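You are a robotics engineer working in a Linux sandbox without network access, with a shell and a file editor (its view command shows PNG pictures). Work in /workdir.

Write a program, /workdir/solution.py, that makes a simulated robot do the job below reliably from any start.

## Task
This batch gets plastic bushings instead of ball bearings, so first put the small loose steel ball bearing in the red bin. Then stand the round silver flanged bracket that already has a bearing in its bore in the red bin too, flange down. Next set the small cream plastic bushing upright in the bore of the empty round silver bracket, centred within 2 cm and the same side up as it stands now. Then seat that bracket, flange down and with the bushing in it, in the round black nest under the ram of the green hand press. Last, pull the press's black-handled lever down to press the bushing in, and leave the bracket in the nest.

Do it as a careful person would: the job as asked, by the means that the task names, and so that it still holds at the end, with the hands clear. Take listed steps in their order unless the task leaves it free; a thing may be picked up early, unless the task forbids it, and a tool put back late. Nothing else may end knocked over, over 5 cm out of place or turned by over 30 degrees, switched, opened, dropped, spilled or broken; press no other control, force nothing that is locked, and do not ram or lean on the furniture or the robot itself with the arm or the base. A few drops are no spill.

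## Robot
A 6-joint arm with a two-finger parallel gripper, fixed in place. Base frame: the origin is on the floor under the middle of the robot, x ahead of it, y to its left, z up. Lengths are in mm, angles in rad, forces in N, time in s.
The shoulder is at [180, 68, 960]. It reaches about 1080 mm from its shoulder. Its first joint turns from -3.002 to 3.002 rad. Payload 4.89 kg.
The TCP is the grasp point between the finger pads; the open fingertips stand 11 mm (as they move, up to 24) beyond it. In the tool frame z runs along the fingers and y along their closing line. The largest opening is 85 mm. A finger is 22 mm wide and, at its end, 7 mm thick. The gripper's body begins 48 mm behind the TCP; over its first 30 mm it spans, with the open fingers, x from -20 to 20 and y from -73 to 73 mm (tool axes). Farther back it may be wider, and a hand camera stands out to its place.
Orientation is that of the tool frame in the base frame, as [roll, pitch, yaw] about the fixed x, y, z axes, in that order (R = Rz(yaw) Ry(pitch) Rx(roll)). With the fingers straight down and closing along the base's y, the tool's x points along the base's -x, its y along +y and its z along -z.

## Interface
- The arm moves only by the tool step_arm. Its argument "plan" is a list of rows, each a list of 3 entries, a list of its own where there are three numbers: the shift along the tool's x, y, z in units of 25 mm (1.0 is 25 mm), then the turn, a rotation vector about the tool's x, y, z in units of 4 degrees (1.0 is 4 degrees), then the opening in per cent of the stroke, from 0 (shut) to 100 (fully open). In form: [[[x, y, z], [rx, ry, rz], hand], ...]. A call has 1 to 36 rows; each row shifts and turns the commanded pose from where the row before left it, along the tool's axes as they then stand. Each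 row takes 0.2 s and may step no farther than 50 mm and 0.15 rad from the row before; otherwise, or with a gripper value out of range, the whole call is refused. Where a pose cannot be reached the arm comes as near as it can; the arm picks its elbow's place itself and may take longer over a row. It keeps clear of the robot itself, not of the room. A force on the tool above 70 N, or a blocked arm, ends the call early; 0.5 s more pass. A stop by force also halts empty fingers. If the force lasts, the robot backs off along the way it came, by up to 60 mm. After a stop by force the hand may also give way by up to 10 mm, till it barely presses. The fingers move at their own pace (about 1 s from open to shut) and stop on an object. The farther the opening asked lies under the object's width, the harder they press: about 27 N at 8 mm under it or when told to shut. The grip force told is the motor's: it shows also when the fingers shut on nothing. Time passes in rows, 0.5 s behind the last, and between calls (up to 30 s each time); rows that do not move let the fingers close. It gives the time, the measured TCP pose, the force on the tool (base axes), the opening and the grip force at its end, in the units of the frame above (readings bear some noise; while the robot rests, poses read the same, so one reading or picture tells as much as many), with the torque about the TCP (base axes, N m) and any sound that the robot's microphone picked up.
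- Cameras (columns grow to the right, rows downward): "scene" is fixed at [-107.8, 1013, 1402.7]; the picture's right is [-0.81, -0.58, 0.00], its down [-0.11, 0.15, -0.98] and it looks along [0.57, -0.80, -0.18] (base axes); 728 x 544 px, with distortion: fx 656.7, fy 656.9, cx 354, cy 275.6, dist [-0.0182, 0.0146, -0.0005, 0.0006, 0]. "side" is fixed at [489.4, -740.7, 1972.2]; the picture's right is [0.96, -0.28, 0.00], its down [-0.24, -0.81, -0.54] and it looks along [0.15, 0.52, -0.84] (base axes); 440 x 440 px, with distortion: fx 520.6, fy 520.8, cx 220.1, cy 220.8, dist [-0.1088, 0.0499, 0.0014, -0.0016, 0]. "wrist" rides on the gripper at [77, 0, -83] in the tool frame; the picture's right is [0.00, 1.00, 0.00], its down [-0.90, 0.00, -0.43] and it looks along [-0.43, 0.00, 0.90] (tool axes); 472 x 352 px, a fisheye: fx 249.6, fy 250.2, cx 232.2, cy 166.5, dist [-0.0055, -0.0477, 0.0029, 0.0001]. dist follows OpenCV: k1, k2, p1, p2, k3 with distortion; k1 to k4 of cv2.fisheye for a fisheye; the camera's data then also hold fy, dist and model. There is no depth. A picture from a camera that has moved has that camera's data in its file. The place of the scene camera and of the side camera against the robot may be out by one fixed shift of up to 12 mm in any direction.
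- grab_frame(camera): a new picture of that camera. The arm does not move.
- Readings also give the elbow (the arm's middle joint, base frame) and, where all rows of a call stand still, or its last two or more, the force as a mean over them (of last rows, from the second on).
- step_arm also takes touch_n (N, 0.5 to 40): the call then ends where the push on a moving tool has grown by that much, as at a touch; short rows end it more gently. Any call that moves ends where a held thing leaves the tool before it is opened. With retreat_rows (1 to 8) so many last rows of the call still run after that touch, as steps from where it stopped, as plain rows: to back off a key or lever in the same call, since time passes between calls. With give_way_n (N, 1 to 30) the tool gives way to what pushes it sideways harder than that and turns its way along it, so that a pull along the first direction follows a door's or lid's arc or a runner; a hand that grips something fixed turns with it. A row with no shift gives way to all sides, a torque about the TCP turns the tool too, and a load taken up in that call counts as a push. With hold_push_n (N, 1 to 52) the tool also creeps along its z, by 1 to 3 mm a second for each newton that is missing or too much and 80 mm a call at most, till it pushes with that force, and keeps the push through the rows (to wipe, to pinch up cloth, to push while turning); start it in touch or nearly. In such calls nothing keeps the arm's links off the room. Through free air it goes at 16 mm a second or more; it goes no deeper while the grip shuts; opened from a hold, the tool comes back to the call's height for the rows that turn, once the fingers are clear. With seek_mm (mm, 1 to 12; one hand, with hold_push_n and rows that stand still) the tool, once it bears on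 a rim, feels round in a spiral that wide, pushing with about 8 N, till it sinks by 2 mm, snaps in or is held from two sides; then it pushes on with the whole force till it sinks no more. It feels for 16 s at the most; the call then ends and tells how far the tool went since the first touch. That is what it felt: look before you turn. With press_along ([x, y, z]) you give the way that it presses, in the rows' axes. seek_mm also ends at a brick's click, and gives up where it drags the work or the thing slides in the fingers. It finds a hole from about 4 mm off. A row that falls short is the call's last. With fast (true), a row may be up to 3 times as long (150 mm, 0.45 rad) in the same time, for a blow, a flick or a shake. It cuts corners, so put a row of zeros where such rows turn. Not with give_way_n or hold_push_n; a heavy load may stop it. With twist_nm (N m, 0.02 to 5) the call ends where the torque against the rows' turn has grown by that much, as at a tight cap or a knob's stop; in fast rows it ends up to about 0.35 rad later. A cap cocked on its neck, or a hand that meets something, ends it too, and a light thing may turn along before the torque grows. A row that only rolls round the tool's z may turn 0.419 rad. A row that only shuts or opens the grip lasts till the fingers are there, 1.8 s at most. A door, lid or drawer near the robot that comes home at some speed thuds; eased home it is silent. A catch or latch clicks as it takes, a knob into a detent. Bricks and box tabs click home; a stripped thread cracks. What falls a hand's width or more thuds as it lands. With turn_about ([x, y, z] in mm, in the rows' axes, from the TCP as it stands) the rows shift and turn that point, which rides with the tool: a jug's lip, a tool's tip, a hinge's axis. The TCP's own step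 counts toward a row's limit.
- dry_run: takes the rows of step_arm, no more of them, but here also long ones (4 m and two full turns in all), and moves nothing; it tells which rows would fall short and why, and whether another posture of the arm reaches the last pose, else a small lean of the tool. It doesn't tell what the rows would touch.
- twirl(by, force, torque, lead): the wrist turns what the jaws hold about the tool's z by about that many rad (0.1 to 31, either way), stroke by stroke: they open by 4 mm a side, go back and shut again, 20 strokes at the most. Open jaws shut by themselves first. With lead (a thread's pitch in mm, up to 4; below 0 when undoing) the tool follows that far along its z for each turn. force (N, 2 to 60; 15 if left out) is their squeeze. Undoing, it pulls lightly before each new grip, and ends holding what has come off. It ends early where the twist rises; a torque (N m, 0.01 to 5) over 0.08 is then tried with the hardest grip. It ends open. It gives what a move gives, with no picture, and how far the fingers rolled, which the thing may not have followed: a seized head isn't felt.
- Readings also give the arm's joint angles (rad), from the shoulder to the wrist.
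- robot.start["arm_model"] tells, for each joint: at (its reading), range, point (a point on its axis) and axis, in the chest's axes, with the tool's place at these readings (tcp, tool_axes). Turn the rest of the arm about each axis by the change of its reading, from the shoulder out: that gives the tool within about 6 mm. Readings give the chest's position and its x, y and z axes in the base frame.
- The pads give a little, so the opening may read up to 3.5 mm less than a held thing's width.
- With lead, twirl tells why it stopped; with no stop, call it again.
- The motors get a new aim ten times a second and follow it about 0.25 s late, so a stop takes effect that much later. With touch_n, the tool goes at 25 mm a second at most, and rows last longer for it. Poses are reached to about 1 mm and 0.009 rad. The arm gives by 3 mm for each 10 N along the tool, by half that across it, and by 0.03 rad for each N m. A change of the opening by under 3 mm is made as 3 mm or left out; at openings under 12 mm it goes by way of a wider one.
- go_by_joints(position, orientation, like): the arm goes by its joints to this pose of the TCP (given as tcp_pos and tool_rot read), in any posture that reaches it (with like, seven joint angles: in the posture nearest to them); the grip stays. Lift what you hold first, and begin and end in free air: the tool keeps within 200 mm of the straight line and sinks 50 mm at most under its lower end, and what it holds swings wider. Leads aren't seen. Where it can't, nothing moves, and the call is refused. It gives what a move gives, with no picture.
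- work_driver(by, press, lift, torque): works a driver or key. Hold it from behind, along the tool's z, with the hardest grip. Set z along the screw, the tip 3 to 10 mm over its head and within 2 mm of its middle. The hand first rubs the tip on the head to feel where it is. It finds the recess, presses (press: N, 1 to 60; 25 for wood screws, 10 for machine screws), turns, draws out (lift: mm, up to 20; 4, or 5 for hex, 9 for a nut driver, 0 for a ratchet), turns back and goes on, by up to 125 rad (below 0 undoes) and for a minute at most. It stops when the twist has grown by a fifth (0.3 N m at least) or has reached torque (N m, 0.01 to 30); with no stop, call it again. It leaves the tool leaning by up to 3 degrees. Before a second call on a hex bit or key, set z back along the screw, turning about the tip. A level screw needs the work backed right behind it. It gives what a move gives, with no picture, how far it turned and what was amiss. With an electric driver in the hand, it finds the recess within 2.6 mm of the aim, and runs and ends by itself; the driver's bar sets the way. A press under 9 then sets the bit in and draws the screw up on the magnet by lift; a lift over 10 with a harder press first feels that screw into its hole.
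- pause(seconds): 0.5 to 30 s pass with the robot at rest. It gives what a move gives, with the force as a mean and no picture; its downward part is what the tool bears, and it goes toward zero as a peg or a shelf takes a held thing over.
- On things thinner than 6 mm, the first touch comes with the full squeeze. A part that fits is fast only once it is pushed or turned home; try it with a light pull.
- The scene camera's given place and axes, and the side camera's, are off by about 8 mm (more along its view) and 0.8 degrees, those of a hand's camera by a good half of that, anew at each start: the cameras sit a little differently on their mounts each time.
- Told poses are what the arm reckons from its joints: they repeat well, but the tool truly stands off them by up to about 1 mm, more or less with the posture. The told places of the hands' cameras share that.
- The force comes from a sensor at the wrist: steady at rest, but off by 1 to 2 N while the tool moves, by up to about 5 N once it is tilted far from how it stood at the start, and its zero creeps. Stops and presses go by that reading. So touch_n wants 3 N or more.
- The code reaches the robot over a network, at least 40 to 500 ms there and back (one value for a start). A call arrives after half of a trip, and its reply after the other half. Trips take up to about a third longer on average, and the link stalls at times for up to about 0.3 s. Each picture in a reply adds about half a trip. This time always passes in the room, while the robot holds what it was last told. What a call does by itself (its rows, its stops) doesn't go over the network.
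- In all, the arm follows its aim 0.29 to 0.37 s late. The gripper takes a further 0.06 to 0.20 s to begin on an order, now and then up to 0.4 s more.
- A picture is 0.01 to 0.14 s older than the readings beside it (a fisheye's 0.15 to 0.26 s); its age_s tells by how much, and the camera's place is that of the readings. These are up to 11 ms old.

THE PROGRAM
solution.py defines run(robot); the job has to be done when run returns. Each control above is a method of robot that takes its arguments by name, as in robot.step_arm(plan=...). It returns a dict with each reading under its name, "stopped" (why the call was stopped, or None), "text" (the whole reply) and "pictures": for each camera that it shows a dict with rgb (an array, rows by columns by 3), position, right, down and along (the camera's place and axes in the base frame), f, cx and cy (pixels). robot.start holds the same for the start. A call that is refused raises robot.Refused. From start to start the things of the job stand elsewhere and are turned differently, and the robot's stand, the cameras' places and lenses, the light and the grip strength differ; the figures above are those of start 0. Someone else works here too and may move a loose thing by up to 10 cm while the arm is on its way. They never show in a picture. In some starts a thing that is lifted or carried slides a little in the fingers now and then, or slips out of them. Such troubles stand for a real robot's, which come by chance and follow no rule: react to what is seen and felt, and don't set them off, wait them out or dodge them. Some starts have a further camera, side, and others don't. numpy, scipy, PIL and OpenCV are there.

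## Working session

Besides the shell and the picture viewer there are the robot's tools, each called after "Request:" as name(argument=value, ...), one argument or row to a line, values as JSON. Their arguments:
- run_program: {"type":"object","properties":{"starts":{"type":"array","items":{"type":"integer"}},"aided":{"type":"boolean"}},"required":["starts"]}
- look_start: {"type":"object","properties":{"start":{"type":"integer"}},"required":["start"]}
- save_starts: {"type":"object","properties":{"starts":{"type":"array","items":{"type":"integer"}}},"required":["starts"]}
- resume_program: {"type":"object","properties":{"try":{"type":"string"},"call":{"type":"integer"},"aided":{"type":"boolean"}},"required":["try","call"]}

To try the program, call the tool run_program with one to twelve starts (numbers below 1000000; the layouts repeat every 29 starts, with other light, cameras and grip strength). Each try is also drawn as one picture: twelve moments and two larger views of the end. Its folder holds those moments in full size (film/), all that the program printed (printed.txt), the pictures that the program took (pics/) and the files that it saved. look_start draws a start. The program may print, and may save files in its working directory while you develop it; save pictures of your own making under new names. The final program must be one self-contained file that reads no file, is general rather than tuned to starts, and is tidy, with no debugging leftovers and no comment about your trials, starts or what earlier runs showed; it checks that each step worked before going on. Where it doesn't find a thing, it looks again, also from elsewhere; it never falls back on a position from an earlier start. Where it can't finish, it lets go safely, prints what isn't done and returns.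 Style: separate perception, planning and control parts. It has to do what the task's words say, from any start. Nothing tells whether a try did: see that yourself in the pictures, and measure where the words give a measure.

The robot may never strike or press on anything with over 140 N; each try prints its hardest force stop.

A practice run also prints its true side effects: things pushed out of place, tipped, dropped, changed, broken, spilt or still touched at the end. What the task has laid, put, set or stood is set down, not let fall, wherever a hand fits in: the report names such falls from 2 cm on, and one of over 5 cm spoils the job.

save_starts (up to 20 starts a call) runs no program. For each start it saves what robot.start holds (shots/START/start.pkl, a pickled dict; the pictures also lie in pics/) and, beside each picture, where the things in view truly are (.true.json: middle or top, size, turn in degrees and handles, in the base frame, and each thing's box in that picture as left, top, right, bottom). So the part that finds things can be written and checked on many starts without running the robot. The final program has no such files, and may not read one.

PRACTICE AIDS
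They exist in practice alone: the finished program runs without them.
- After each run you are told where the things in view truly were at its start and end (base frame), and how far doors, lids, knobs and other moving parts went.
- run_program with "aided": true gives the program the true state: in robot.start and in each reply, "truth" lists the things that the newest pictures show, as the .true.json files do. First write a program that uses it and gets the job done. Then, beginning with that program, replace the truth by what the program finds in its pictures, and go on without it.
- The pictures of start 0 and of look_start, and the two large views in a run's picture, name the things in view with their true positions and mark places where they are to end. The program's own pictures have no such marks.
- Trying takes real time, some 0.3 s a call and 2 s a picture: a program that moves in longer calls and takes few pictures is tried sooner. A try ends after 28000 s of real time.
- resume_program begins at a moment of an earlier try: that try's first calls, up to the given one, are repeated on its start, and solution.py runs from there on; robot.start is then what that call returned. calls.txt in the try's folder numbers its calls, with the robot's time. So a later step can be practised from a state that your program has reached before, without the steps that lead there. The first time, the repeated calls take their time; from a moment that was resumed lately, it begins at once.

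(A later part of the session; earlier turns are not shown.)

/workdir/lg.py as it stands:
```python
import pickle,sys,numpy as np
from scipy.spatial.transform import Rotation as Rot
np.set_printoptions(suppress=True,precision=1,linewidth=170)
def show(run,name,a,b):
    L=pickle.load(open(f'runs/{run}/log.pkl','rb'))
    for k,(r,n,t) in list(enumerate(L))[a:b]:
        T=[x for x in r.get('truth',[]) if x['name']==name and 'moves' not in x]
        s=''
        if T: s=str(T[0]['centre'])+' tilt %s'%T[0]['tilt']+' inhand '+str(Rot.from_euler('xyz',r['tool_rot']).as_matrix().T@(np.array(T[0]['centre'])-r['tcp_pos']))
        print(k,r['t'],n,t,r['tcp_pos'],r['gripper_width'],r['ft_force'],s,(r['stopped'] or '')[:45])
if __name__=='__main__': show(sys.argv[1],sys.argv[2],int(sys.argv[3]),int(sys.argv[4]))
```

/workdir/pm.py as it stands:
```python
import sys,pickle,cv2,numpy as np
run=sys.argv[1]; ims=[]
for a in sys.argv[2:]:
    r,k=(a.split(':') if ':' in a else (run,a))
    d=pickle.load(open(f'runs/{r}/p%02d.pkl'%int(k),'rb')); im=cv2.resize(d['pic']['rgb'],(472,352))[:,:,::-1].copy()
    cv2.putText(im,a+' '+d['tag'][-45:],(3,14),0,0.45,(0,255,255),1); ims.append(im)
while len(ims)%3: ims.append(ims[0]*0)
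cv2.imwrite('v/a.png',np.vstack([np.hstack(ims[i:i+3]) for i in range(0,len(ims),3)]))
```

```bash
cd /workdir && cat src/c_planning.py
```

```text
# ======================================================================================
# Planning
# ======================================================================================
# A pose is [x, y, z, heading, tilt, roll] of the TCP. With no tilt the fingers point down;
# a tilt leans them forward along the heading, with the camera trailing below; the roll turns
# the tool about its own axis. Paths run straight in these six numbers, so that a held part
# stays upright between two poses of equal tilt.

FINGERS_DOWN = np.diag([-1.0, 1.0, -1.0])
TRAVEL_MARGIN = 16.0     # room kept around the robot on its way
WORK_MARGIN = 3.0        # room kept around the hand at a part
HOVER = 34.0             # height of the last look over a place
SAFE_HEIGHT = 97.0       # at this height over a place the hand and its load clear the bin
DESCENT = (15, HOVER, 60, SAFE_HEIGHT)
NEST_HOVER = NEST_RIM + 11
NEST_TILT = 45 * DEG     # keeps the hand clear of both the bench and the ram
GRASP_TILTS = np.array([0, 8, 15, 22, -8, -15, -22, 30, -30, 38, -38, 45]) * DEG
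TURNING_TILTS = np.arange(-62, 51, 8) * DEG
HANDLE_OPENING, HANDLE_STANDOFF = 56.0, 75.0


def make_pose(position, heading, tilt=0.0, roll=0.0):
    return np.array([*position, heading, tilt, roll], float)


def shifted(pose, shift):
    return pose + np.concatenate([shift, np.zeros(3)])


def backed_off(pose, distance):
    return shifted(pose, -distance * tool_axes(pose)[:, 2])


def hover_height(tilt):
    """The height of the last look over a part; a leaning hand looks from higher up."""
    return np.interp(tilt, [15 * DEG, NEST_TILT], [HOVER, SAFE_HEIGHT])


def tool_axes(poses):
    poses = np.asarray(poses)
    angles = poses[..., 3:] * [1, -1, -1]
    return Rotation.from_euler("ZYZ", angles).as_matrix() @ FINGERS_DOWN


def poses_from_axes(positions, axes):
    """Poses for a run of well tilted tool frames, with no jumps in their angles."""
    heading, tilt, roll = Rotation.from_matrix(axes @ FINGERS_DOWN).as_euler("ZYZ").T
    angles = np.column_stack([wrap(heading + np.pi), tilt, wrap(np.pi - roll)])
    return np.hstack([positions, np.unwrap(angles, axis=0)])


def sample_path(corners, stride, turn):
    """Poses along a path, at most a stride and a turn apart."""
    poses = [corners[0]]
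    for start, end in zip(corners, corners[1:]):
        change = end - start
        count = max(np.linalg.norm(change[:3]) / stride, np.abs(change[3:]).sum() / turn, 1)
        poses.extend(np.linspace(start, end, int(np.ceil(count)) + 1)[1:])
    return np.array(poses)


@dataclass
class Hold:
    """A held part."""
    kind: Kind
    tilt: float              # the hand's tilt for setting it down
    in_hand: np.ndarray      # its foot in the tool's frame
    lean: float = 0.0        # how far it still leans forward at that tilt

    def pose(self, foot, heading):
        """The pose that puts the part on a given spot."""
        pose = make_pose(foot + self.kind.radius * abs(np.sin(self.lean)) * UP, heading, self.tilt)
        return shifted(pose, -tool_axes(pose) @ self.in_hand)

    def spheres(self):
        """Spheres that fill the part, in the tool's frame."""
        points = np.vstack([circle(12) * (self.kind.radius - 4) + 4 * UP,
                            circle(12) * 6 + (self.kind.height - 4) * UP])
        upright = tool_axes(make_pose(np.zeros(3), 0.0, self.tilt + self.lean))
        return np.column_stack([points @ upright + self.in_hand, np.full(len(points), 4.0)])


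def planned_hold(kind, tilt, off_middle):
    """A hold that puts the lowest corner of the fingertips at the part's gripping height."""
    corner = 10.0 * np.clip(tilt / (30 * DEG), -1, 1)
    lowest = np.array([corner, 0.0, fingertip_reach(np.mean(kind.widths))])
    rise = kind.tip_height + (11.0 - abs(corner)) * abs(np.sin(tilt))
    upright = tool_axes(make_pose(np.zeros(3), 0.0, tilt))
    return Hold(kind, tilt, lowest + np.array([off_middle, 0.0, -rise]) @ upright)


def turning_hold(kind, in_hand, upright):
    """The hold that sets a part down as near to its upright tilt as the bench lets the hand go."""
    body = np.array([sphere for sphere in hand_spheres(kind.opening) if sphere[3] > 10])
    for tilt in np.linspace(upright, 0, 60):
        hold = Hold(kind, tilt, in_hand, upright - tilt)
        pose = hold.pose(np.zeros(3), 0.0)
        if (pose[2] + body[:, :3] @ tool_axes(pose)[2] - body[:, 3]).min() > WORK_MARGIN + 2:
            break
    return hold


class Kinematics:
    """The arm in the posture it starts in: elbow up, wrist beside the forearm."""

    def __init__(self, start):
        model = start["arm_model"]
        base, shoulder, _, elbow, wrist, knuckle, flange = np.array(model["point"], float)
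        sideways, outward = np.array(model["axis"][1]), -np.array(model["axis"][5])
        self.base = np.array(start["chest position"]) + base
        self.upper_arm = np.linalg.norm(np.cross(elbow - shoulder, sideways))
        self.forearm = np.linalg.norm(np.cross(wrist - elbow, sideways))
        self.offsets = [(point - base) @ sideways for point in (shoulder, elbow, knuckle)]
        self.wrist_link = (flange - knuckle) @ outward
        self.tool_length = (model["tcp"] - knuckle) @ np.array(model["tool_axes"][2])
        self.limits = np.delete(np.array(model["range"]), 2, axis=0) + [0.12, -0.12]
        self.limits[2, 0] = min(0.3, start["joint angles"][3] - 0.06)      # elbow not stretched
        self.limits[4] = 0.35, 2.52      # wrist neither straight nor against the hand

    def solve(self, poses):
        """Joint angles, whether they are allowed, and spheres that fill the arm's links."""
        axes = tool_axes(poses)
        centre = poses[:, :3] - self.tool_length * axes[:, :, 2] - self.base
        spread = self.offsets[2] / np.maximum(np.hypot(centre[:, 0], centre[:, 1]), 1e-6)
        swing = wrap(np.arctan2(centre[:, 1], centre[:, 0]) - np.arcsin(np.minimum(spread, 1)))
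        radial = np.column_stack([np.cos(swing), np.sin(swing), np.zeros(len(swing))])
        sideways = np.cross(UP, radial)
        outward = unit(np.cross(axes[:, :, 2], sideways))
        knuckle = centre - self.wrist_link * outward
        out, high = (knuckle * radial).sum(1), knuckle[:, 2]
        fold = ((out ** 2 + high ** 2 - self.upper_arm ** 2 - self.forearm ** 2)
                / (2 * self.upper_arm * self.forearm))
        bend = np.arccos(np.clip(fold, -1, 1))
        lean = np.arctan2(out, high) - np.arctan2(
            self.forearm * np.sin(bend), self.upper_arm + self.forearm * np.cos(bend))
        pitch = np.arctan2(-outward[:, 2], (outward * radial).sum(1))
        joints = np.column_stack([
            swing, lean, bend, wrap(lean + bend - pitch - 1.8) + 1.8,
            np.arccos(np.clip((axes[:, :, 2] * sideways).sum(1), -1, 1)),
            np.arctan2((axes[:, :, 1] * outward).sum(1), -(axes[:, :, 0] * outward).sum(1))])
        allowed = ((joints > self.limits[:, 0]) & (joints < self.limits[:, 1])).all(1)
        allowed &= spread < 0.7

        upper = self.upper_arm * (np.sin(lean)[:, None] * radial + np.cos(lean)[:, None] * UP)
        shoulder, elbow = self.offsets[0] * sideways, upper + self.offsets[1] * sideways
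        wrist = knuckle + (self.offsets[1] - self.offsets[2]) * sideways
        links = [(shoulder + upper / 2, shoulder + upper, 4, 72), (elbow, elbow, 1, 72),
                 (elbow, wrist + 22 * unit(wrist - elbow), 10, 61),
                 (wrist - 12 * sideways, knuckle + 12 * sideways, 5, 51),
                 (knuckle - 16 * outward, centre + 4 * outward, 4, 50),
                 (centre - 18 * axes[:, :, 2], centre + 20 * axes[:, :, 2], 2, 50)]
        centres = np.concatenate([np.linspace(a, b, n, axis=1) for a, b, n, _ in links], axis=1)
        radii = np.concatenate([np.full(n, radius) for _, _, n, radius in links])
        return joints, allowed, centres + self.base, radii

    def is_smooth(self, poses):
        """Whether no joint jumps between poses that follow each other closely."""
        return np.abs(np.diff(self.solve(poses)[0], axis=0)).max(initial=0) <= 0.45

    def unwound(self, pose, like):
        """The same pose, its angles chosen so that the last joint need not pass its stop."""
        joints = self.solve(np.array([pose, like]))[0]
        pose = pose.copy()
        pose[5] = like[5] + wrap(pose[5] - like[5])
        wound = [q[5] - q[0] + p[3] - p[5] for q, p in zip(joints, (pose, like))]
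        pose[3] -= 2 * np.pi * np.round((wound[0] - wound[1]) / (2 * np.pi))
        return pose

    def bearing_of(self, point):
        """The heading that points from the robot to a place."""
        return np.arctan2(point[1] - self.base[1], point[0] - self.base[0])


class Planner:
    """Chooses grasps, places and ways that the arm reaches with room to spare."""

    def __init__(self, kinematics, scene):
        self.arm, self.scene = kinematics, scene
        self.random = np.random.default_rng(0)
        self.padding = 0.0       # more room around the arm's links, once they have been blocked
        self.variety = 0.0       # how far to stray from the best choice, once that has failed

    def room(self, poses, spheres, blocks, floor=None):
        """The least gap around the robot at each pose; far below zero where out of reach."""
        poses = np.atleast_2d(poses)
        gaps = np.full(len(poses), -1000.0)
        _, allowed, links, link_radii = self.arm.solve(poses)
        for chosen in np.array_split(np.flatnonzero(allowed), 1 + allowed.sum() // 400):
            if not len(chosen):
                continue
            hand = (poses[chosen, None, :3]
                    + spheres[:, :3] @ tool_axes(poses[chosen]).transpose(0, 2, 1))
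            centres = np.concatenate([hand, links[chosen]], axis=1)
            radii = np.concatenate([spheres[:, 3], link_radii + self.padding])
            gap = distance_to_blocks(centres, radii, blocks)
            to_forearm = np.linalg.norm(hand[:, ::6, None] - links[chosen, None, :13], axis=3)
            gap = np.minimum(gap, to_forearm.min((1, 2)) - 80)
            headroom = centres[..., 2] - radii - BENCH_Z
            if floor is None:
                headroom = headroom[:, radii > 10]
            gaps[chosen] = np.minimum(gap, headroom.min(1) + (floor or 0.0))
        return gaps

    def room_along(self, corners, spheres, blocks):
        poses = sample_path(corners, 12.0, 0.08)
        return self.room(poses, spheres, blocks).min() if self.arm.is_smooth(poses) else -1000.0

    def room_in_descent(self, poses, spheres, blocks, heights):
        """The least gap on the way straight down to each pose."""
        gaps = self.room(poses, spheres, blocks)
        for height in heights:
            open_ = gaps > 0
            if open_.any():
                above = shifted(poses[open_], height * UP)
                gaps[open_] = np.minimum(gaps[open_], self.room(above, spheres, blocks))
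        return gaps

    def merit(self, poses, gaps, enough=14.0):
        """Favours room, then an upright hand, a bent elbow and an unwound wrist."""
        joints = self.arm.solve(poses)[0]
        merit = (np.minimum(gaps, enough) - 0.12 * np.abs(poses[:, 4]) / DEG
                 - 14 * np.maximum(0.65 - joints[:, 2], 0) - 0.7 * np.abs(joints[:, 5]))
        merit += self.random.normal(0, self.variety, len(poses))
        return np.where(gaps >= WORK_MARGIN, merit, -np.inf)

    # ---- ways ----

    def lifted_clear(self, pose, spheres, blocks):
        """The lowest pose straight over this one that has room to travel."""
        stack = np.array([shifted(pose, height * UP) for height in np.arange(0, 170, 8.0)])
        gaps = self.room(stack, spheres, blocks, floor=0.0)
        blocked = np.flatnonzero(gaps < min(gaps[0], WORK_MARGIN) - 2)
        gaps = np.minimum(gaps[:blocked[0]] if len(blocked) else gaps, TRAVEL_MARGIN + 3)
        best = int(np.argmax(gaps - 0.5 * np.arange(len(gaps))))
        return stack[best], gaps[best]

    def way(self, start, goal, spheres, loaded=False):
        """Corners of a free path between two poses; a load is kept low and over the bench."""
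        blocks, goal = obstacles(self.scene), self.arm.unwound(goal, start)
        ends = [self.lifted_clear(pose, spheres, blocks) for pose in (start, goal)]
        (first, first_gap), (last, last_gap) = ends
        if last_gap < WORK_MARGIN:
            raise OutOfReach("the place is out of reach")

        def length(corners):
            steps = np.diff(corners, axis=0)
            legs = np.count_nonzero(np.abs(steps).sum(1) > 1)
            return np.linalg.norm(steps[:, :3], axis=1).sum() + 12 * legs

        def overhang(corners):
            depths = self.scene.press.to_local(corners[:, :3])[:, 0]
            return max(BENCH_DEPTH[0] + 25 - depths.min(), depths.max() - BENCH_DEPTH[1] + 25, 0)

        def roomy(poses, margin):
            """Near an end that is tight, less room will do."""
            near = [gap - 1 + 0.05 * np.linalg.norm(poses[:, :3] - end[:3], axis=1)
                    for end, gap in ends]
            margins = np.minimum(np.minimum(*near), margin)
            return (self.room(poses, spheres, blocks, floor=0.0) >= margins).all()

        heads = [[first, *self.low_leg(first, last, spheres, blocks)]] * loaded + [[first]]
        limits = [overhang(np.array([first, last]))] * loaded + [np.inf]
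        usual, least = np.clip(min(first_gap, last_gap) - 2, 10, [TRAVEL_MARGIN, 12])
        searches = zip([self.plain_detours] * 2 + [self.random_detours], (usual, least, least))
        for limit, (detours, margin), head in product(limits, searches, heads):
            ways = [np.array([*head, *between, last]) for between in detours(head[-1], last)]
            for corners in sorted(ways, key=length):
                if overhang(corners) <= limit + 1 and roomy(corners, margin):
                    poses = sample_path(corners, 12.0, 0.08)
                    if self.arm.is_smooth(poses) and roomy(poses, margin):
                        return [start, *corners, goal]
        raise OutOfReach("no free way was found")

    def low_leg(self, first, last, spheres, blocks):
        """A level stretch toward a higher pose, as far as there is room, and the rise after it."""
        low = np.linspace(first, last, 30)
        high = low.copy()
        low[:, 2], high[:, 2] = first[2], max(first[2], last[2])
        leeway = bin_leeway(self.scene) if in_bin(self.scene, last[:3]) else []
        gaps = self.room(low, spheres, [*blocks, *leeway], floor=0.0)
        free = np.logical_and.accumulate(gaps >= TRAVEL_MARGIN)
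        free &= self.room(high, spheres, blocks) >= TRAVEL_MARGIN
        end = np.flatnonzero(free).max(initial=0)
        return [low[end], high[end]]

    def plain_detours(self, first, last):
        """Ways that rise, draw back from the press and the shelf, or do both."""
        press = self.scene.press

        def moved(pose, height, depth):
            u, v, z = press.to_local(pose[:3])
            return make_pose(press.to_base([min(u, depth), v, max(z, height)]), *pose[3:])

        yield []
        for height in (0, 835, 865, 895, 930, 980):
            for depth in (np.inf, 40, -20, -62, -120, -200, -280):
                rise, sink = moved(first, height, np.inf), moved(last, height, np.inf)
                out, back = moved(first, height, depth), moved(last, height, depth)
                yield from ([rise, out, back, sink], [rise, out, sink], [rise, back, sink])

    def random_detours(self, first, last):
        for _ in range(250):
            between = [first + share * (last - first) for share in np.sort(self.random.random(2))]
            for pose in between:
                pose[:4] += self.random.normal([0, 0, 60, 0], [130, 130, 80, 0.4])
            yield between

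    # ---- grasps and places ----

    def headings(self, hold, foot, without=()):
        """Poses that hold a part on a spot, and their merits."""
        headings = self.arm.bearing_of(foot) + np.arange(-180, 180, 7.5) * DEG
        poses = np.array([hold.pose(foot, heading) for heading in headings])
        blocks = obstacles(self.scene, without=(hold.kind, *without))
        gaps = self.room_in_descent(poses, hand_spheres(hold.kind.opening), blocks, DESCENT)
        eyes = poses[:, :3] + hover_height(hold.tilt) * UP + tool_axes(poses) @ HAND_CAMERA
        return poses, self.merit(poses, gaps) - self.hidden(foot, eyes, hold.kind.radius + 2)

    def bore_places(self, hold):
        """Poses that hold the bushing as deep in the bore as the fingers go, and their merits."""
        foot = self.scene.parts[EMPTY] + (BOSS_HEIGHT - BUSHING.tip_height) * UP
        return self.headings(hold, foot, without=(EMPTY,))

    def bin_places(self, hold):
        """Poses that stand a held part on a free spot in the bin, and their merits."""
        kind, scene = hold.kind, self.scene
        span = BIN_INNER - kind.radius - 12
        spots = scene.bin.to_base([(u, v, BIN_FLOOR_Z) for u in np.linspace(-span[0], span[0], 7)
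                                   for v in np.linspace(-span[1], span[1], 5)])
        for other, foot in scene.parts.items():
            if other is not kind:
                spots = spots[np.linalg.norm(spots - foot, axis=1) > 46]
        turned = np.array([hold.pose(np.zeros(3), scene.bin.yaw + turn)
                           for turn in np.arange(0, 360, 15) * DEG])
        poses = np.concatenate([shifted(turned, spot) for spot in spots])
        spheres = np.vstack([hand_spheres(kind.opening), hold.spheres()])
        blocks = obstacles(scene, without=(kind,))
        gaps = self.room_in_descent(poses, spheres, blocks, (40, SAFE_HEIGHT))
        # The bearing leaves the middle free for the bracket.
        central = np.linalg.norm(scene.bin.to_local(spots)[:, :2], axis=1) < 30
        crowding = np.repeat(8 * central * (kind is BEARING), len(turned))
        return poses, self.merit(poses, gaps, enough=18.0) - crowding

    def place_below(self, hold, start):
        """The pose that stands a held part right under where it is, if there is room."""
        foot = start[:3] + tool_axes(start) @ hold.in_hand
        pose = shifted(start, (resting_height(self.scene, foot) - foot[2]) * UP)
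        spheres = np.vstack([hand_spheres(hold.kind.opening), hold.spheres()])
        gaps = self.room(sample_path([start, pose], 6.0, 0.08), spheres, obstacles(self.scene))
        free = gaps.min() > min(gaps[0] - 1, 1)
        return pose if free and over_bench(self.scene.press, foot, (-25, 0)) else None

    def bench_place(self, hold, start):
        """A pose that stands a held part on an open spot of the bench, before the shelf."""
        spots = self.scene.press.to_base([(u, v, BENCH_Z) for u in (-30, 10, 50)
                                          for v in range(150, 620, 30)])
        blocks = obstacles(self.scene, without=(hold.kind,))
        gaps = room_around(spots + 6 * UP, blocks, horizon=110.0)
        gaps = np.minimum(gaps, self.scene.press.to_local(spots)[:, 0] - BENCH_DEPTH[0])
        order = np.argsort(0.03 * np.linalg.norm(spots - start[:3], axis=1) - gaps)
        for spot in spots[order][gaps[order] > hold.kind.radius + 15]:
            pose = self.choose(*self.headings(hold, spot), start)
            if pose is not None:
                return pose
        raise Trouble("there is no open spot on the bench")

    def wrist_turns(self, poses, others):
        """How far the wrist's joints turn, all told, from each pose to each of the others."""
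        wrists, other_wrists = (self.arm.solve(group)[0][:, 3:] for group in (poses, others))
        return np.abs(wrists[:, None] - other_wrists).sum(2)

    def choose(self, poses, merits, start):
        """The best of some poses to go to from a given one, or None."""
        merits = merits - 1.5 * self.wrist_turns(poses, start[None])[:, 0]
        return poses[np.argmax(merits)] if np.isfinite(merits.max()) else None

    def grasp(self, kind, places=None, tilts=GRASP_TILTS):
        """The grasp that does best for taking the part and for setting it down, or None."""
        best, best_merit = None, -np.inf
        for off_middle, tilt in product((0, 5, -5, 8, -8), tilts):
            if off_middle and abs(tilt) > 20 * DEG:
                continue
            hold = planned_hold(kind, tilt, off_middle)
            poses, merits = self.headings(hold, self.scene.parts[kind])
            merits = merits - 1.2 * abs(off_middle)
            if places and merits.max() > best_merit:
                goals, goal_merits = places(hold)
                merits = np.max(np.minimum(merits[:, None], goal_merits)
                                - 1.5 * self.wrist_turns(poses, goals), axis=1)
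            if merits.max() > best_merit:
                best, best_merit = poses[np.argmax(merits)], merits.max()
        return best

    def turning_grasp(self, kind, lie):
        """The grasp that lets the hand turn a fallen part nearest to upright, and its hold."""
        headings, tilts, depths, off_middle = np.array([
            (heading, *others) for heading, *others
            in product(np.arange(0, 360, 7.5) * DEG, TURNING_TILTS, (0.5, 3, 6), (0, 6, -6))
            if abs(lie.axis @ [-np.sin(heading), np.cos(heading), 0]) < 0.26]).T
        poses = np.column_stack([np.zeros((len(tilts), 3)), headings, tilts, np.zeros(len(tilts))])
        axes, reach = tool_axes(poses), fingertip_reach(2 * kind.radius) - depths
        rim = lie.foot + np.mean(kind.discs[0][1:]) * lie.axis
        poses[:, :3] = rim - off_middle[:, None] * axes[:, :, 0] - reach[:, None] * axes[:, :, 2]
        across, forward = axes[:, :, 1] @ lie.axis, np.cross(axes[:, :, 1], UP) @ lie.axis
        uprights = wrap(tilts + np.arctan2(forward, lie.axis[2]))
        unturned = np.abs(uprights - np.clip(uprights, -62 * DEG, 45 * DEG))

        gaps = self.room_in_descent(poses, hand_spheres(kind.opening),
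                                    obstacles(self.scene, without=(kind,)), DESCENT)
        shut = self.room(poses, hand_spheres(2 * kind.radius), [], floor=BENCH_Z - lie.level)
        merits = (self.merit(poses, np.where(shut > 2.5, gaps, 0), enough=8.0) + 0.7 * depths
                  - 0.4 * unturned / DEG - 15 * np.abs(across) - 0.8 * np.abs(off_middle))
        best = np.argmax(merits)
        if not np.isfinite(merits[best]):
            return None, None
        return poses[best], turning_hold(kind, (lie.foot - poses[best, :3]) @ axes[best],
                                         uprights[best])

    def nudge(self, kind):
        """A pose of the shut fingers behind or on a part, and a shift toward open room."""
        place, blocks = self.scene.parts[kind], obstacles(self.scene, without=(kind,))
        spots = place + circle(24)[:, None] * np.arange(10, 61, 10)[:, None]
        gaps = room_around(spots + 7 * UP, blocks, horizon=70.0)
        gaps *= over_bench(self.scene.press, spots, (-40, -20))
        way = np.argmax(gaps.sum(1))
        shift = spots[way, max(np.argmax(gaps[way]), 1)] - place

        options = list(product(np.arange(0, 360, 15) * DEG, GRASP_TILTS[:10], (0, 0.5, 1.0, 1.6)))
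        poses = np.array([backed_off(make_pose(
            place - behind * kind.radius * unit(shift) + (6 if behind > 1 else kind.height) * UP,
            heading, tilt), fingertip_reach(0)) for heading, tilt, behind in options])
        gaps = np.minimum(*(self.room_in_descent(ends, hand_spheres(0), blocks, DESCENT)
                            for ends in (poses, shifted(poses, shift))))
        merits = self.merit(poses, gaps, enough=8.0) + 8 * np.array(options)[:, 2]
        if not np.isfinite(merits.max()):
            raise Trouble(f"the hand has no room to reach the {kind.label}")
        return poses[np.argmax(merits)], shift

    def nest_approach(self, hold):
        """Poses beside the press, seated in the nest, and drawn back from it."""
        press, spheres = self.scene.press, hand_spheres(FITTED.opening)
        blocks = obstacles(self.scene, without=(FITTED,))
        best, best_merit = None, -np.inf
        for offset, entry in product(np.arange(-60, 31, 10) * DEG, np.array([95, 125, 180]) * DEG):
            heading = press.yaw + offset
            seated = hold.pose(press.to_base([0, 0, NEST_Z]), heading)
            over = shifted(seated, NEST_HOVER * UP)
            beside = shifted(over, turn_z(press.yaw + entry) @ [105, 0, 0])
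            away = shifted(over, turn_z(heading) @ [-125, 0, 8])
            if self.room_along([seated, over, away], spheres, blocks) > WORK_MARGIN:
                gap = self.room_along([beside, over], spheres, blocks)
                merit = self.merit(seated[None], np.array([gap]))[0] - 3 * abs(offset) - 4 * entry
                if merit > best_merit:
                    best, best_merit = np.array([beside, seated, away]), merit
        if best is None:
            raise Trouble("the hand cannot reach the nest")
        return best

    def lever_arc(self, angles, around, slant, flip):
        """Poses that turn with the handle, with one finger before it and one behind."""
        press = self.scene.press
        swings = Rotation.from_rotvec(np.outer(LEVER_LEAN - angles, [0, 1, 0])).as_matrix()
        pointing = turn_z(-around) @ [np.sin(slant), 0.0, -np.cos(slant)]
        closing = turn_z(-around) @ [0.0, flip, 0.0]
        grip = np.column_stack([np.cross(closing, pointing), closing, pointing])
        positions = press.to_base(LEVER_PIVOT + swings @ (HANDLE_REACH * UP + 2 * pointing))
        return poses_from_axes(positions, turn_z(press.yaw) @ swings @ grip)

    def lever_grip(self):
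        """How far round the handle, how slanted and which side up the hand holds it."""
        blocks, spheres = obstacles(self.scene, lever=False), hand_spheres(HANDLE_OPENING)
        best, best_merit = None, -np.inf
        for grip in product(np.arange(35, 76, 5) * DEG, np.arange(70, 91, 5) * DEG, (1, -1)):
            arc = self.lever_arc(np.linspace(0, LEVER_TRAVEL, 11), *grip)
            corners = np.array([backed_off(arc[0], HANDLE_STANDOFF), *arc])
            joints, allowed = self.arm.solve(corners)[:2]
            merit = grip[0] + 1.5 * min(joints[:, 2].min(), 0.7) + np.sin(joints[:, 4]).min()
            merit -= max(np.abs(joints[:, 5]).max() - 2.5, 0)
            if allowed.all() and merit > best_merit:
                if self.room_along(corners, spheres, blocks) > 12:
                    best, best_merit = grip, merit
        if best is None:
            raise Trouble("the arm cannot follow the lever")
        return best

    # ---- places to look from ----

    def hidden(self, target, eyes, radius):
        """How far tall things reach into the view of a round place, from each of some eyes."""
        blocks = obstacles(self.scene, without=self.scene.parts)
        tall = blocks[blocks[:, 2] + blocks[:, 5] > target[2] + 20]
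        sight = np.linspace(target + 4 * UP, eyes, 30, axis=1)[:, 1:]
        return np.maximum(radius - room_around(sight, tall).min(1), 0)

    def viewpoint(self, target, distance, spheres, tilts, slope, turn):
        """A pose with a clear view of a place, at about a given distance, slope and heading."""
        offsets, tilts, aims, farther = np.array(list(product(
            np.arange(-150, 151, 15) * DEG, tilts, np.arange(5, 36, 10) * DEG, (0, 40, 90)))).T
        headings, slopes = self.scene.press.yaw + turn + offsets, tilts + aims
        eyes = target + (distance + farther[:, None]) * np.column_stack([
            -np.sin(slopes) * np.cos(headings), -np.sin(slopes) * np.sin(headings), np.cos(slopes)])
        poses = np.column_stack([eyes, headings, tilts, np.zeros(len(eyes))])
        poses[:, :3] -= tool_axes(poses) @ HAND_CAMERA

        blocks = obstacles(self.scene)
        costs = np.abs(offsets) + 2 * np.abs(slopes - slope) + np.abs(tilts) + farther / 30
        costs += 0.15 * self.hidden(target, eyes, 26)
        costs += self.random.normal(0, 0.2 * self.variety, len(costs))
        costs[self.room(poses, spheres, blocks, floor=0.0) < TRAVEL_MARGIN + 4] = np.inf
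        if np.isinf(costs.min()):
            raise OutOfReach("there is no place to look from")
        return poses[np.argmin(costs)]

    def lookouts(self):
        """Places on the bench to search, each with a heading to look at it from."""
        spots = [(70, 150), (70, 340), (70, 530), (20, -170), (70, 720), (210, 480), (210, 250),
                 (170, 60), (50, -350)]
        return [(self.scene.press.to_base([u, v, BENCH_Z]), turn * DEG)
                for turn in (0, 70, -70) for u, v in spots]

    def overview(self):
        """A pose well clear of everything, with the press and the bench's edge in sight."""
        return make_pose(self.scene.press.to_base([-200, 200, 1170]), self.scene.press.yaw)
```

```bash
cd /workdir && sed -n 283,326p src/b_perception.py; cut -c1-220 runs/028_start112/notes.txt | head -70; cat runs/028_start112/printed.txt; python lg.py 028_start112 "ball bearing" 36 56 | cut -c1-230
```

```text
    def confirms(self, frame):
        return (self.hits is not None and not self.contradicts(frame)
                and np.mean(np.abs(self.misses(frame)) < 5) > 0.5)

    def fit(self, known=None):
        """The bin's frame, if three of its sides show; it takes all four to better a known one."""
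        if self.hits is None:
            return None
        guesses, needed = [(*self.middle[:2], yaw) for yaw in np.arange(0, 180, 30) * DEG], 3
        if known:
            guesses, needed = [(known.x, known.y, known.yaw)], 4
        fits = []
        for numbers in guesses:
            for scale in (12.0, 2.0):
                fit = least_squares(lambda numbers: self.misses(Frame(*numbers)), numbers,
                                    x_scale=[1, 1, 0.01], loss="cauchy", f_scale=scale, max_nfev=15)
                numbers = fit.x
            fits.append(fit)
        frame = Frame(*min(fits, key=lambda fit: fit.cost).x)
        grazing = np.abs(self.misses(frame)) < 3
        local = frame.to_local(self.hits[-1, grazing])[:, :2]
        at_ends = np.argmax(np.abs(local) - BIN_OUTER, axis=1) == 0
        sides = np.bincount(2 * at_ends + (np.where(at_ends, *local.T) > 0), minlength=4)
        good = grazing.mean() > 0.6 and (sides >= 8).sum() >= needed and not self.contradicts(frame)
        return frame if good else None


class RoundMarks:
    """Measures, for every place on a patch of a level surface, how well round marks fit there."""

    def __init__(self, view, middle, reach):
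        self.view = view
        self.step = max(0.4 * np.linalg.norm(middle - view.position) / view.focal[0], 0.4)
        self.step = max(self.step, reach / 130)
        self.grid = level_grid(middle, reach + 30, self.step)
        self.toward = np.arctan2(*(view.position - middle)[1::-1])
        self.layers = {}

    def layer(self, height):
        """The picture laid on a level: its light, its edges by direction, and where it is clear."""
        if height not in self.layers:
            self.layers[height] = self.view.edges(self.grid + height * UP, self.step)
        return self.layers[height]
8 press Frame(x=np.float64(739.574033112439), y=np.float64(-380.2059482935127), yaw=np.float64(-0.0035307845034862175)) (array([-0.4, -0.2]), np.float64(-0.2)) mount [ 3.3 -1.6  0.7] [-0.1  -0.21  0.2 ] tape [  10. -193.
10 p4 sight 230 [('bus', 0.65, [0.3, -0.3], ''), ('emp', 0.56, [0.1, -0.4], ''), ('loa', 0.51, [-0.7, -0.6], ''), ('bal', 0.24, [-0.4, -0.5], ''), ('bus', 0.24, [-0.3, -104.1], '')]
12 p5 sight 230 [('bus', 0.67, [0.7, -0.7], ''), ('emp', 0.57, [0.8, -0.7], ''), ('bal', 0.23, [145.9, 260.1], '')]
14 p6 sight 230 [('emp', 0.63, [0.8, -1.2], '')]
16 p7 sight 20 [('bus', 0.71, [0.8, -0.8], [0.4000000059604645, 2.799999952316284])]
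16 p7 sight 115 [('bus', 0.72, [0.9, -0.7], '')]
18 p8 sight 20 [('emp', 0.72, [0.1, -1.1], [-1.2, -1.0])]
18 p8 sight 115 [('emp', 0.74, [0.2, -1.1], '')]
20 p9 sight 20 [('loa', 0.48, [0.1, -1.0], [1.5, -5.4])]
20 p9 sight 115 [('loa', 0.49, [0.1, -1.0], '')]
22 p10 sight 20 [('bal', 0.69, [-0.2, -0.8], [2.799999952316284, 0.0])]
22 p10 sight 115 [('bal', 0.68, [-0.1, -0.9], '')]
22 press Frame(x=np.float64(739.5786436992898), y=np.float64(-380.0365311445087), yaw=np.float64(-0.0031816790634603504)) (array([-0.4, -0. ]), np.float64(-0.18)) mount [ 3.4 -1.4  0.7] [-0.02 -0.2   0.19] tape [  10. -1
24 p11 sight 20 [('bal', 0.55, [-0.3, -0.4], [2.200000047683716, 0.0])]
29 p12 sight 12 [('bal', 0.67, [-0.7, -0.4], [2.700000047683716, 0.0])]
33 took ball bearing 21.8 tilt 8
34 STOP put_in_bin/travel/follow/send stopped in row 8: the held thing left the tool; the commande [782.0, -225.7, 838.9]
34 TROUBLE the fingers have lost their hold
38 p13 sight 20 []
38 p13 sight 115 [('bal', 0.7, [0.2, -0.7], '')]
40 p14 sight 20 []
40 p14 sight 115 [('bal', 0.7, [-0.1, -1.1], '')]
42 p15 sight 20 [('bal', 0.7, [0.0, -0.6], [2.799999952316284, 0.0])]
42 p15 sight 115 [('bal', 0.7, [0.1, -0.6], '')]
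45 p16 sight 12 [('bal', 0.67, [-0.1, -0.7], [2.700000047683716, 0.0])]
49 took ball bearing 20.7 tilt 8
50 STOP put_in_bin/travel/follow/send stopped in row 24: the held thing left the tool; the command [963.9, -115.3, 877.9]
50 TROUBLE the fingers have lost their hold
54 p17 sight 20 []
54 p17 sight 115 [('bus', 0.37, [360.6, -36.3], ''), ('bal', 0.36, [-0.6, 1.7, ('TILT', 90)], ''), ('bus', 0.36, [345.3, -21.5], '')]
56 p18 sight 20 []
56 p18 sight 115 [('bal', 0.31, [-6.5, -0.9, ('TILT', 90)], '')]
58 p19 sight 20 []
58 p19 sight 115 []
60 p20 sight 20 []
60 p20 sight 115 [('bal', 0.3, [-2.2, -3.5, ('TILT', 90)], '')]
62 p21 sight 20 []
62 p21 sight 115 []
64 p22 sight 230 [('loa', 0.45, [-0.1, -1.3], ''), ('bra', 0.35, [156.8, -1.8], '')]
66 p23 sight 230 [('loa', 0.45, [0.1, -1.6], ''), ('emp', 0.32, [156.4, 0.6], '')]
68 p24 sight 230 [('bus', 0.64, [0.2, 0.1], ''), ('emp', 0.55, [0.0, -0.1], ''), ('loa', 0.5, [-0.8, -0.6], ''), ('bus', 0.23, [-0.3, -104.2], ''), ('bal', 0.22, [-61.4, -294.2, ('TILT', 90)], ''), ('emp', 0.22, [35.9, -
70 p25 sight 20 []
70 p25 sight 115 [('bus', 0.38, [0.2, -0.4], '')]
72 p26 sight 20 []
72 p26 sight 115 []
74 p27 sight 20 []
74 p27 sight 115 []
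76 p28 sight 230 [('bus', 0.71, [0.3, -0.9], ''), ('emp', 0.59, [0.4, -0.5], ''), ('bal', 0.45, [4.5, -4.6, ('TILT', 90)], '')]
78 p29 sight 230 [('emp', 0.62, [0.9, -1.2], '')]
80 p30 sight 230 [('emp', 0.22, [-33.4, -351.7], '')]
82 p31 sight 20 []
82 p31 sight 115 []
84 p32 sight 230 [('bal', 0.25, [-34.5, 435.7, ('TILT', 90)], ''), ('emp', 0.25, [-99.1, 535.4], ''), ('bal', 0.23, [-73.6, 516.7, ('TILT', 90)], '')]
86 p33 sight 20 []
86 p33 sight 115 []
88 p34 sight 20 []
88 p34 sight 115 []
90 p35 sight 20 []
90 p35 sight 115 []
92 p36 sight 230 [('emp', 0.64, [0.3, -0.7], ''), ('emp', 0.29, [271.8, 39.5], ''), ('emp', 0.22, [168.2, -65.8], '')]
94 p37 sight 20 []
94 p37 sight 115 []
96 p38 sight 20 []
96 p38 sight 115 [('bus', 0.41, [343.0, -15.6], ''), ('bus', 0.34, [272.0, 112.7], '')]
98 p39 sight 230 [('emp', 0.56, [0.2, -1.0], ''), ('bus', 0.37, [353.2, 29.8], ''), ('bal', 0.22, [-43.1, -62.0, ('TILT', 90)], '')]
100 p40 sight 20 []
100 p40 sight 115 []
102 p41 sight 20 []
102 p41 sight 115 [('bus', 0.37, [273.1, 113.5], '')]
104 p42 sight 230 [('bal', 0.4, [4.2, -261.6, ('TILT', 90)], ''), ('bra', 0.26, [-41.4, -348.2], ''), ('emp', 0.23, [-73.4, -288.2], ''), ('emp', 0.22, [232.2, -259.1], '')]
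Trying to put the ball bearing in the bin: the fingers have lost their hold.
Trying to put the ball bearing in the bin: the fingers have lost their hold.
Trying to put the ball bearing in the bin: the ball bearing was not found.
Trying to put the ball bearing in the bin: the hand has no room to reach the ball bearing.
Trying to put the ball bearing in the bin: the hand has no room to reach the ball bearing.
Not done: put the ball bearing in the bin; stand the loaded bracket in the bin; set the bushing in the empty bracket; seat the bracket in the nest; press the bushing in.
36 105.5 13 None [810.5, -231.7, 882.7] 34.0 [0.4, 0.3, 0.0] [784.0, -268.0, 754.0] tilt 0 inhand [ 59.1 -36.5 117.3] 
37 106.6 2 None [810.5, -231.7, 882.7] 34.0 [0.2, 0.6, 0.5] [784.0, -268.0, 754.0] tilt 0 inhand [ 58.9 -36.5 117.4] 
38 113.8 17 None [785.0, -257.5, 882.3] 34.0 [-0.8, -0.5, -0.8] [784.0, -268.0, 754.0] tilt 0 inhand [ 22.6  -1.2 126.7] 
39 114.9 2 None [785.1, -257.5, 882.4] 34.0 [-0.6, -0.4, -0.7] [784.0, -268.0, 754.0] tilt 0 inhand [ 22.6  -1.3 126.8] 
40 122.5 17 None [809.3, -269.1, 882.2] 34.0 [0.1, 1.0, -0.1] [784.0, -268.0, 754.0] tilt 0 inhand [ 57.4   1.5 117.4] 
41 123.7 2 None [809.3, -269.1, 882.3] 34.0 [0.3, 0.5, 0.0] [784.0, -268.0, 754.0] tilt 0 inhand [ 57.4   1.5 117.5] 
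42 132.4 15 None [783.8, -268.2, 873.9] 34.0 [-0.3, -0.1, -0.5] [784.0, -268.0, 754.0] tilt 0 inhand [ 17.2   0.4 118.7] 
43 136.4 16 7.0 [783.9, -268.2, 811.1] 34.0 [-0.4, -0.3, 0.2] [784.0, -268.0, 754.0] tilt 0 inhand [ 8.3  0.2 56.5] 
44 137.5 2 None [783.9, -268.2, 811.1] 34.0 [-0.5, -0.1, 0.5] [784.0, -268.0, 754.0] tilt 0 inhand [ 8.3  0.2 56.5] 
45 139.6 4 None [783.9, -268.2, 811.1] 34.0 [-0.5, 0.0, 0.2] [784.0, -268.0, 754.0] tilt 0 inhand [ 8.3  0.2 56.5] 
46 142.3 10 7.0 [784.0, -267.8, 777.1] 34.0 [-0.4, -0.3, -0.1] [784.0, -268.0, 754.0] tilt 0 inhand [ 3.1 -0.  22.9] 
47 143.8 1 None [784.0, -267.8, 777.2] 20.7 [-0.6, -0.6, -0.2] [785.0, -268.0, 754.0] tilt 0 inhand [ 2.8  0.9 23. ] 
48 145.8 6 None [783.9, -268.0, 790.6] 20.7 [-0.6, 0.0, -0.8] [785.0, -268.0, 768.0] tilt 0 inhand [ 2.9  1.1 22.4] 
49 151.5 26 None [963.9, -115.3, 877.9] 0.0 [-0.2, 0.2, 0.1] [936.0, -15.0, 765.0] tilt 89 inhand [ 45.9  99.2 107.9] stopped in row 24: the held thing left the to
50 152.7 2 None [963.9, -115.3, 877.8] 0.0 [-0.4, 0.0, -0.3] [931.0, -18.0, 764.0] tilt 90 inhand [ 51.1  96.1 108. ] 
51 154.2 1 None [963.9, -115.3, 877.7] 34.0 [-0.2, 0.1, 0.1] [931.0, -18.0, 764.0] tilt 90 inhand [ 51.1  96.1 107.9] 
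52 156.1 5 None [954.8, -115.2, 856.6] 34.0 [0.2, 0.0, 0.0] [931.0, -18.0, 764.0] tilt 90 inhand [23.9 97.4 92.4] 
53 157.2 2 None [954.8, -115.1, 856.7] 34.0 [-0.4, 0.1, 0.0] [931.0, -18.0, 764.0] tilt 90 inhand [23.9 97.3 92.5] 
54 164.2 21 None [953.0, -135.6, 869.4] 34.0 [-0.1, -0.3, -0.7] [931.0, -18.0, 764.0] tilt 90 inhand [ 91.  -78.2 105.1] 
55 165.4 2 None [953.0, -135.6, 869.4] 34.0 [0.1, 0.0, -0.6] [931.0, -18.0, 764.0] tilt 90 inhand [ 91.1 -78.  105.1] 
```

```bash
cd /workdir && python pm.py 028_start112 14 15 16 17 18 19 20 21 22
```

```text
(no output)
```

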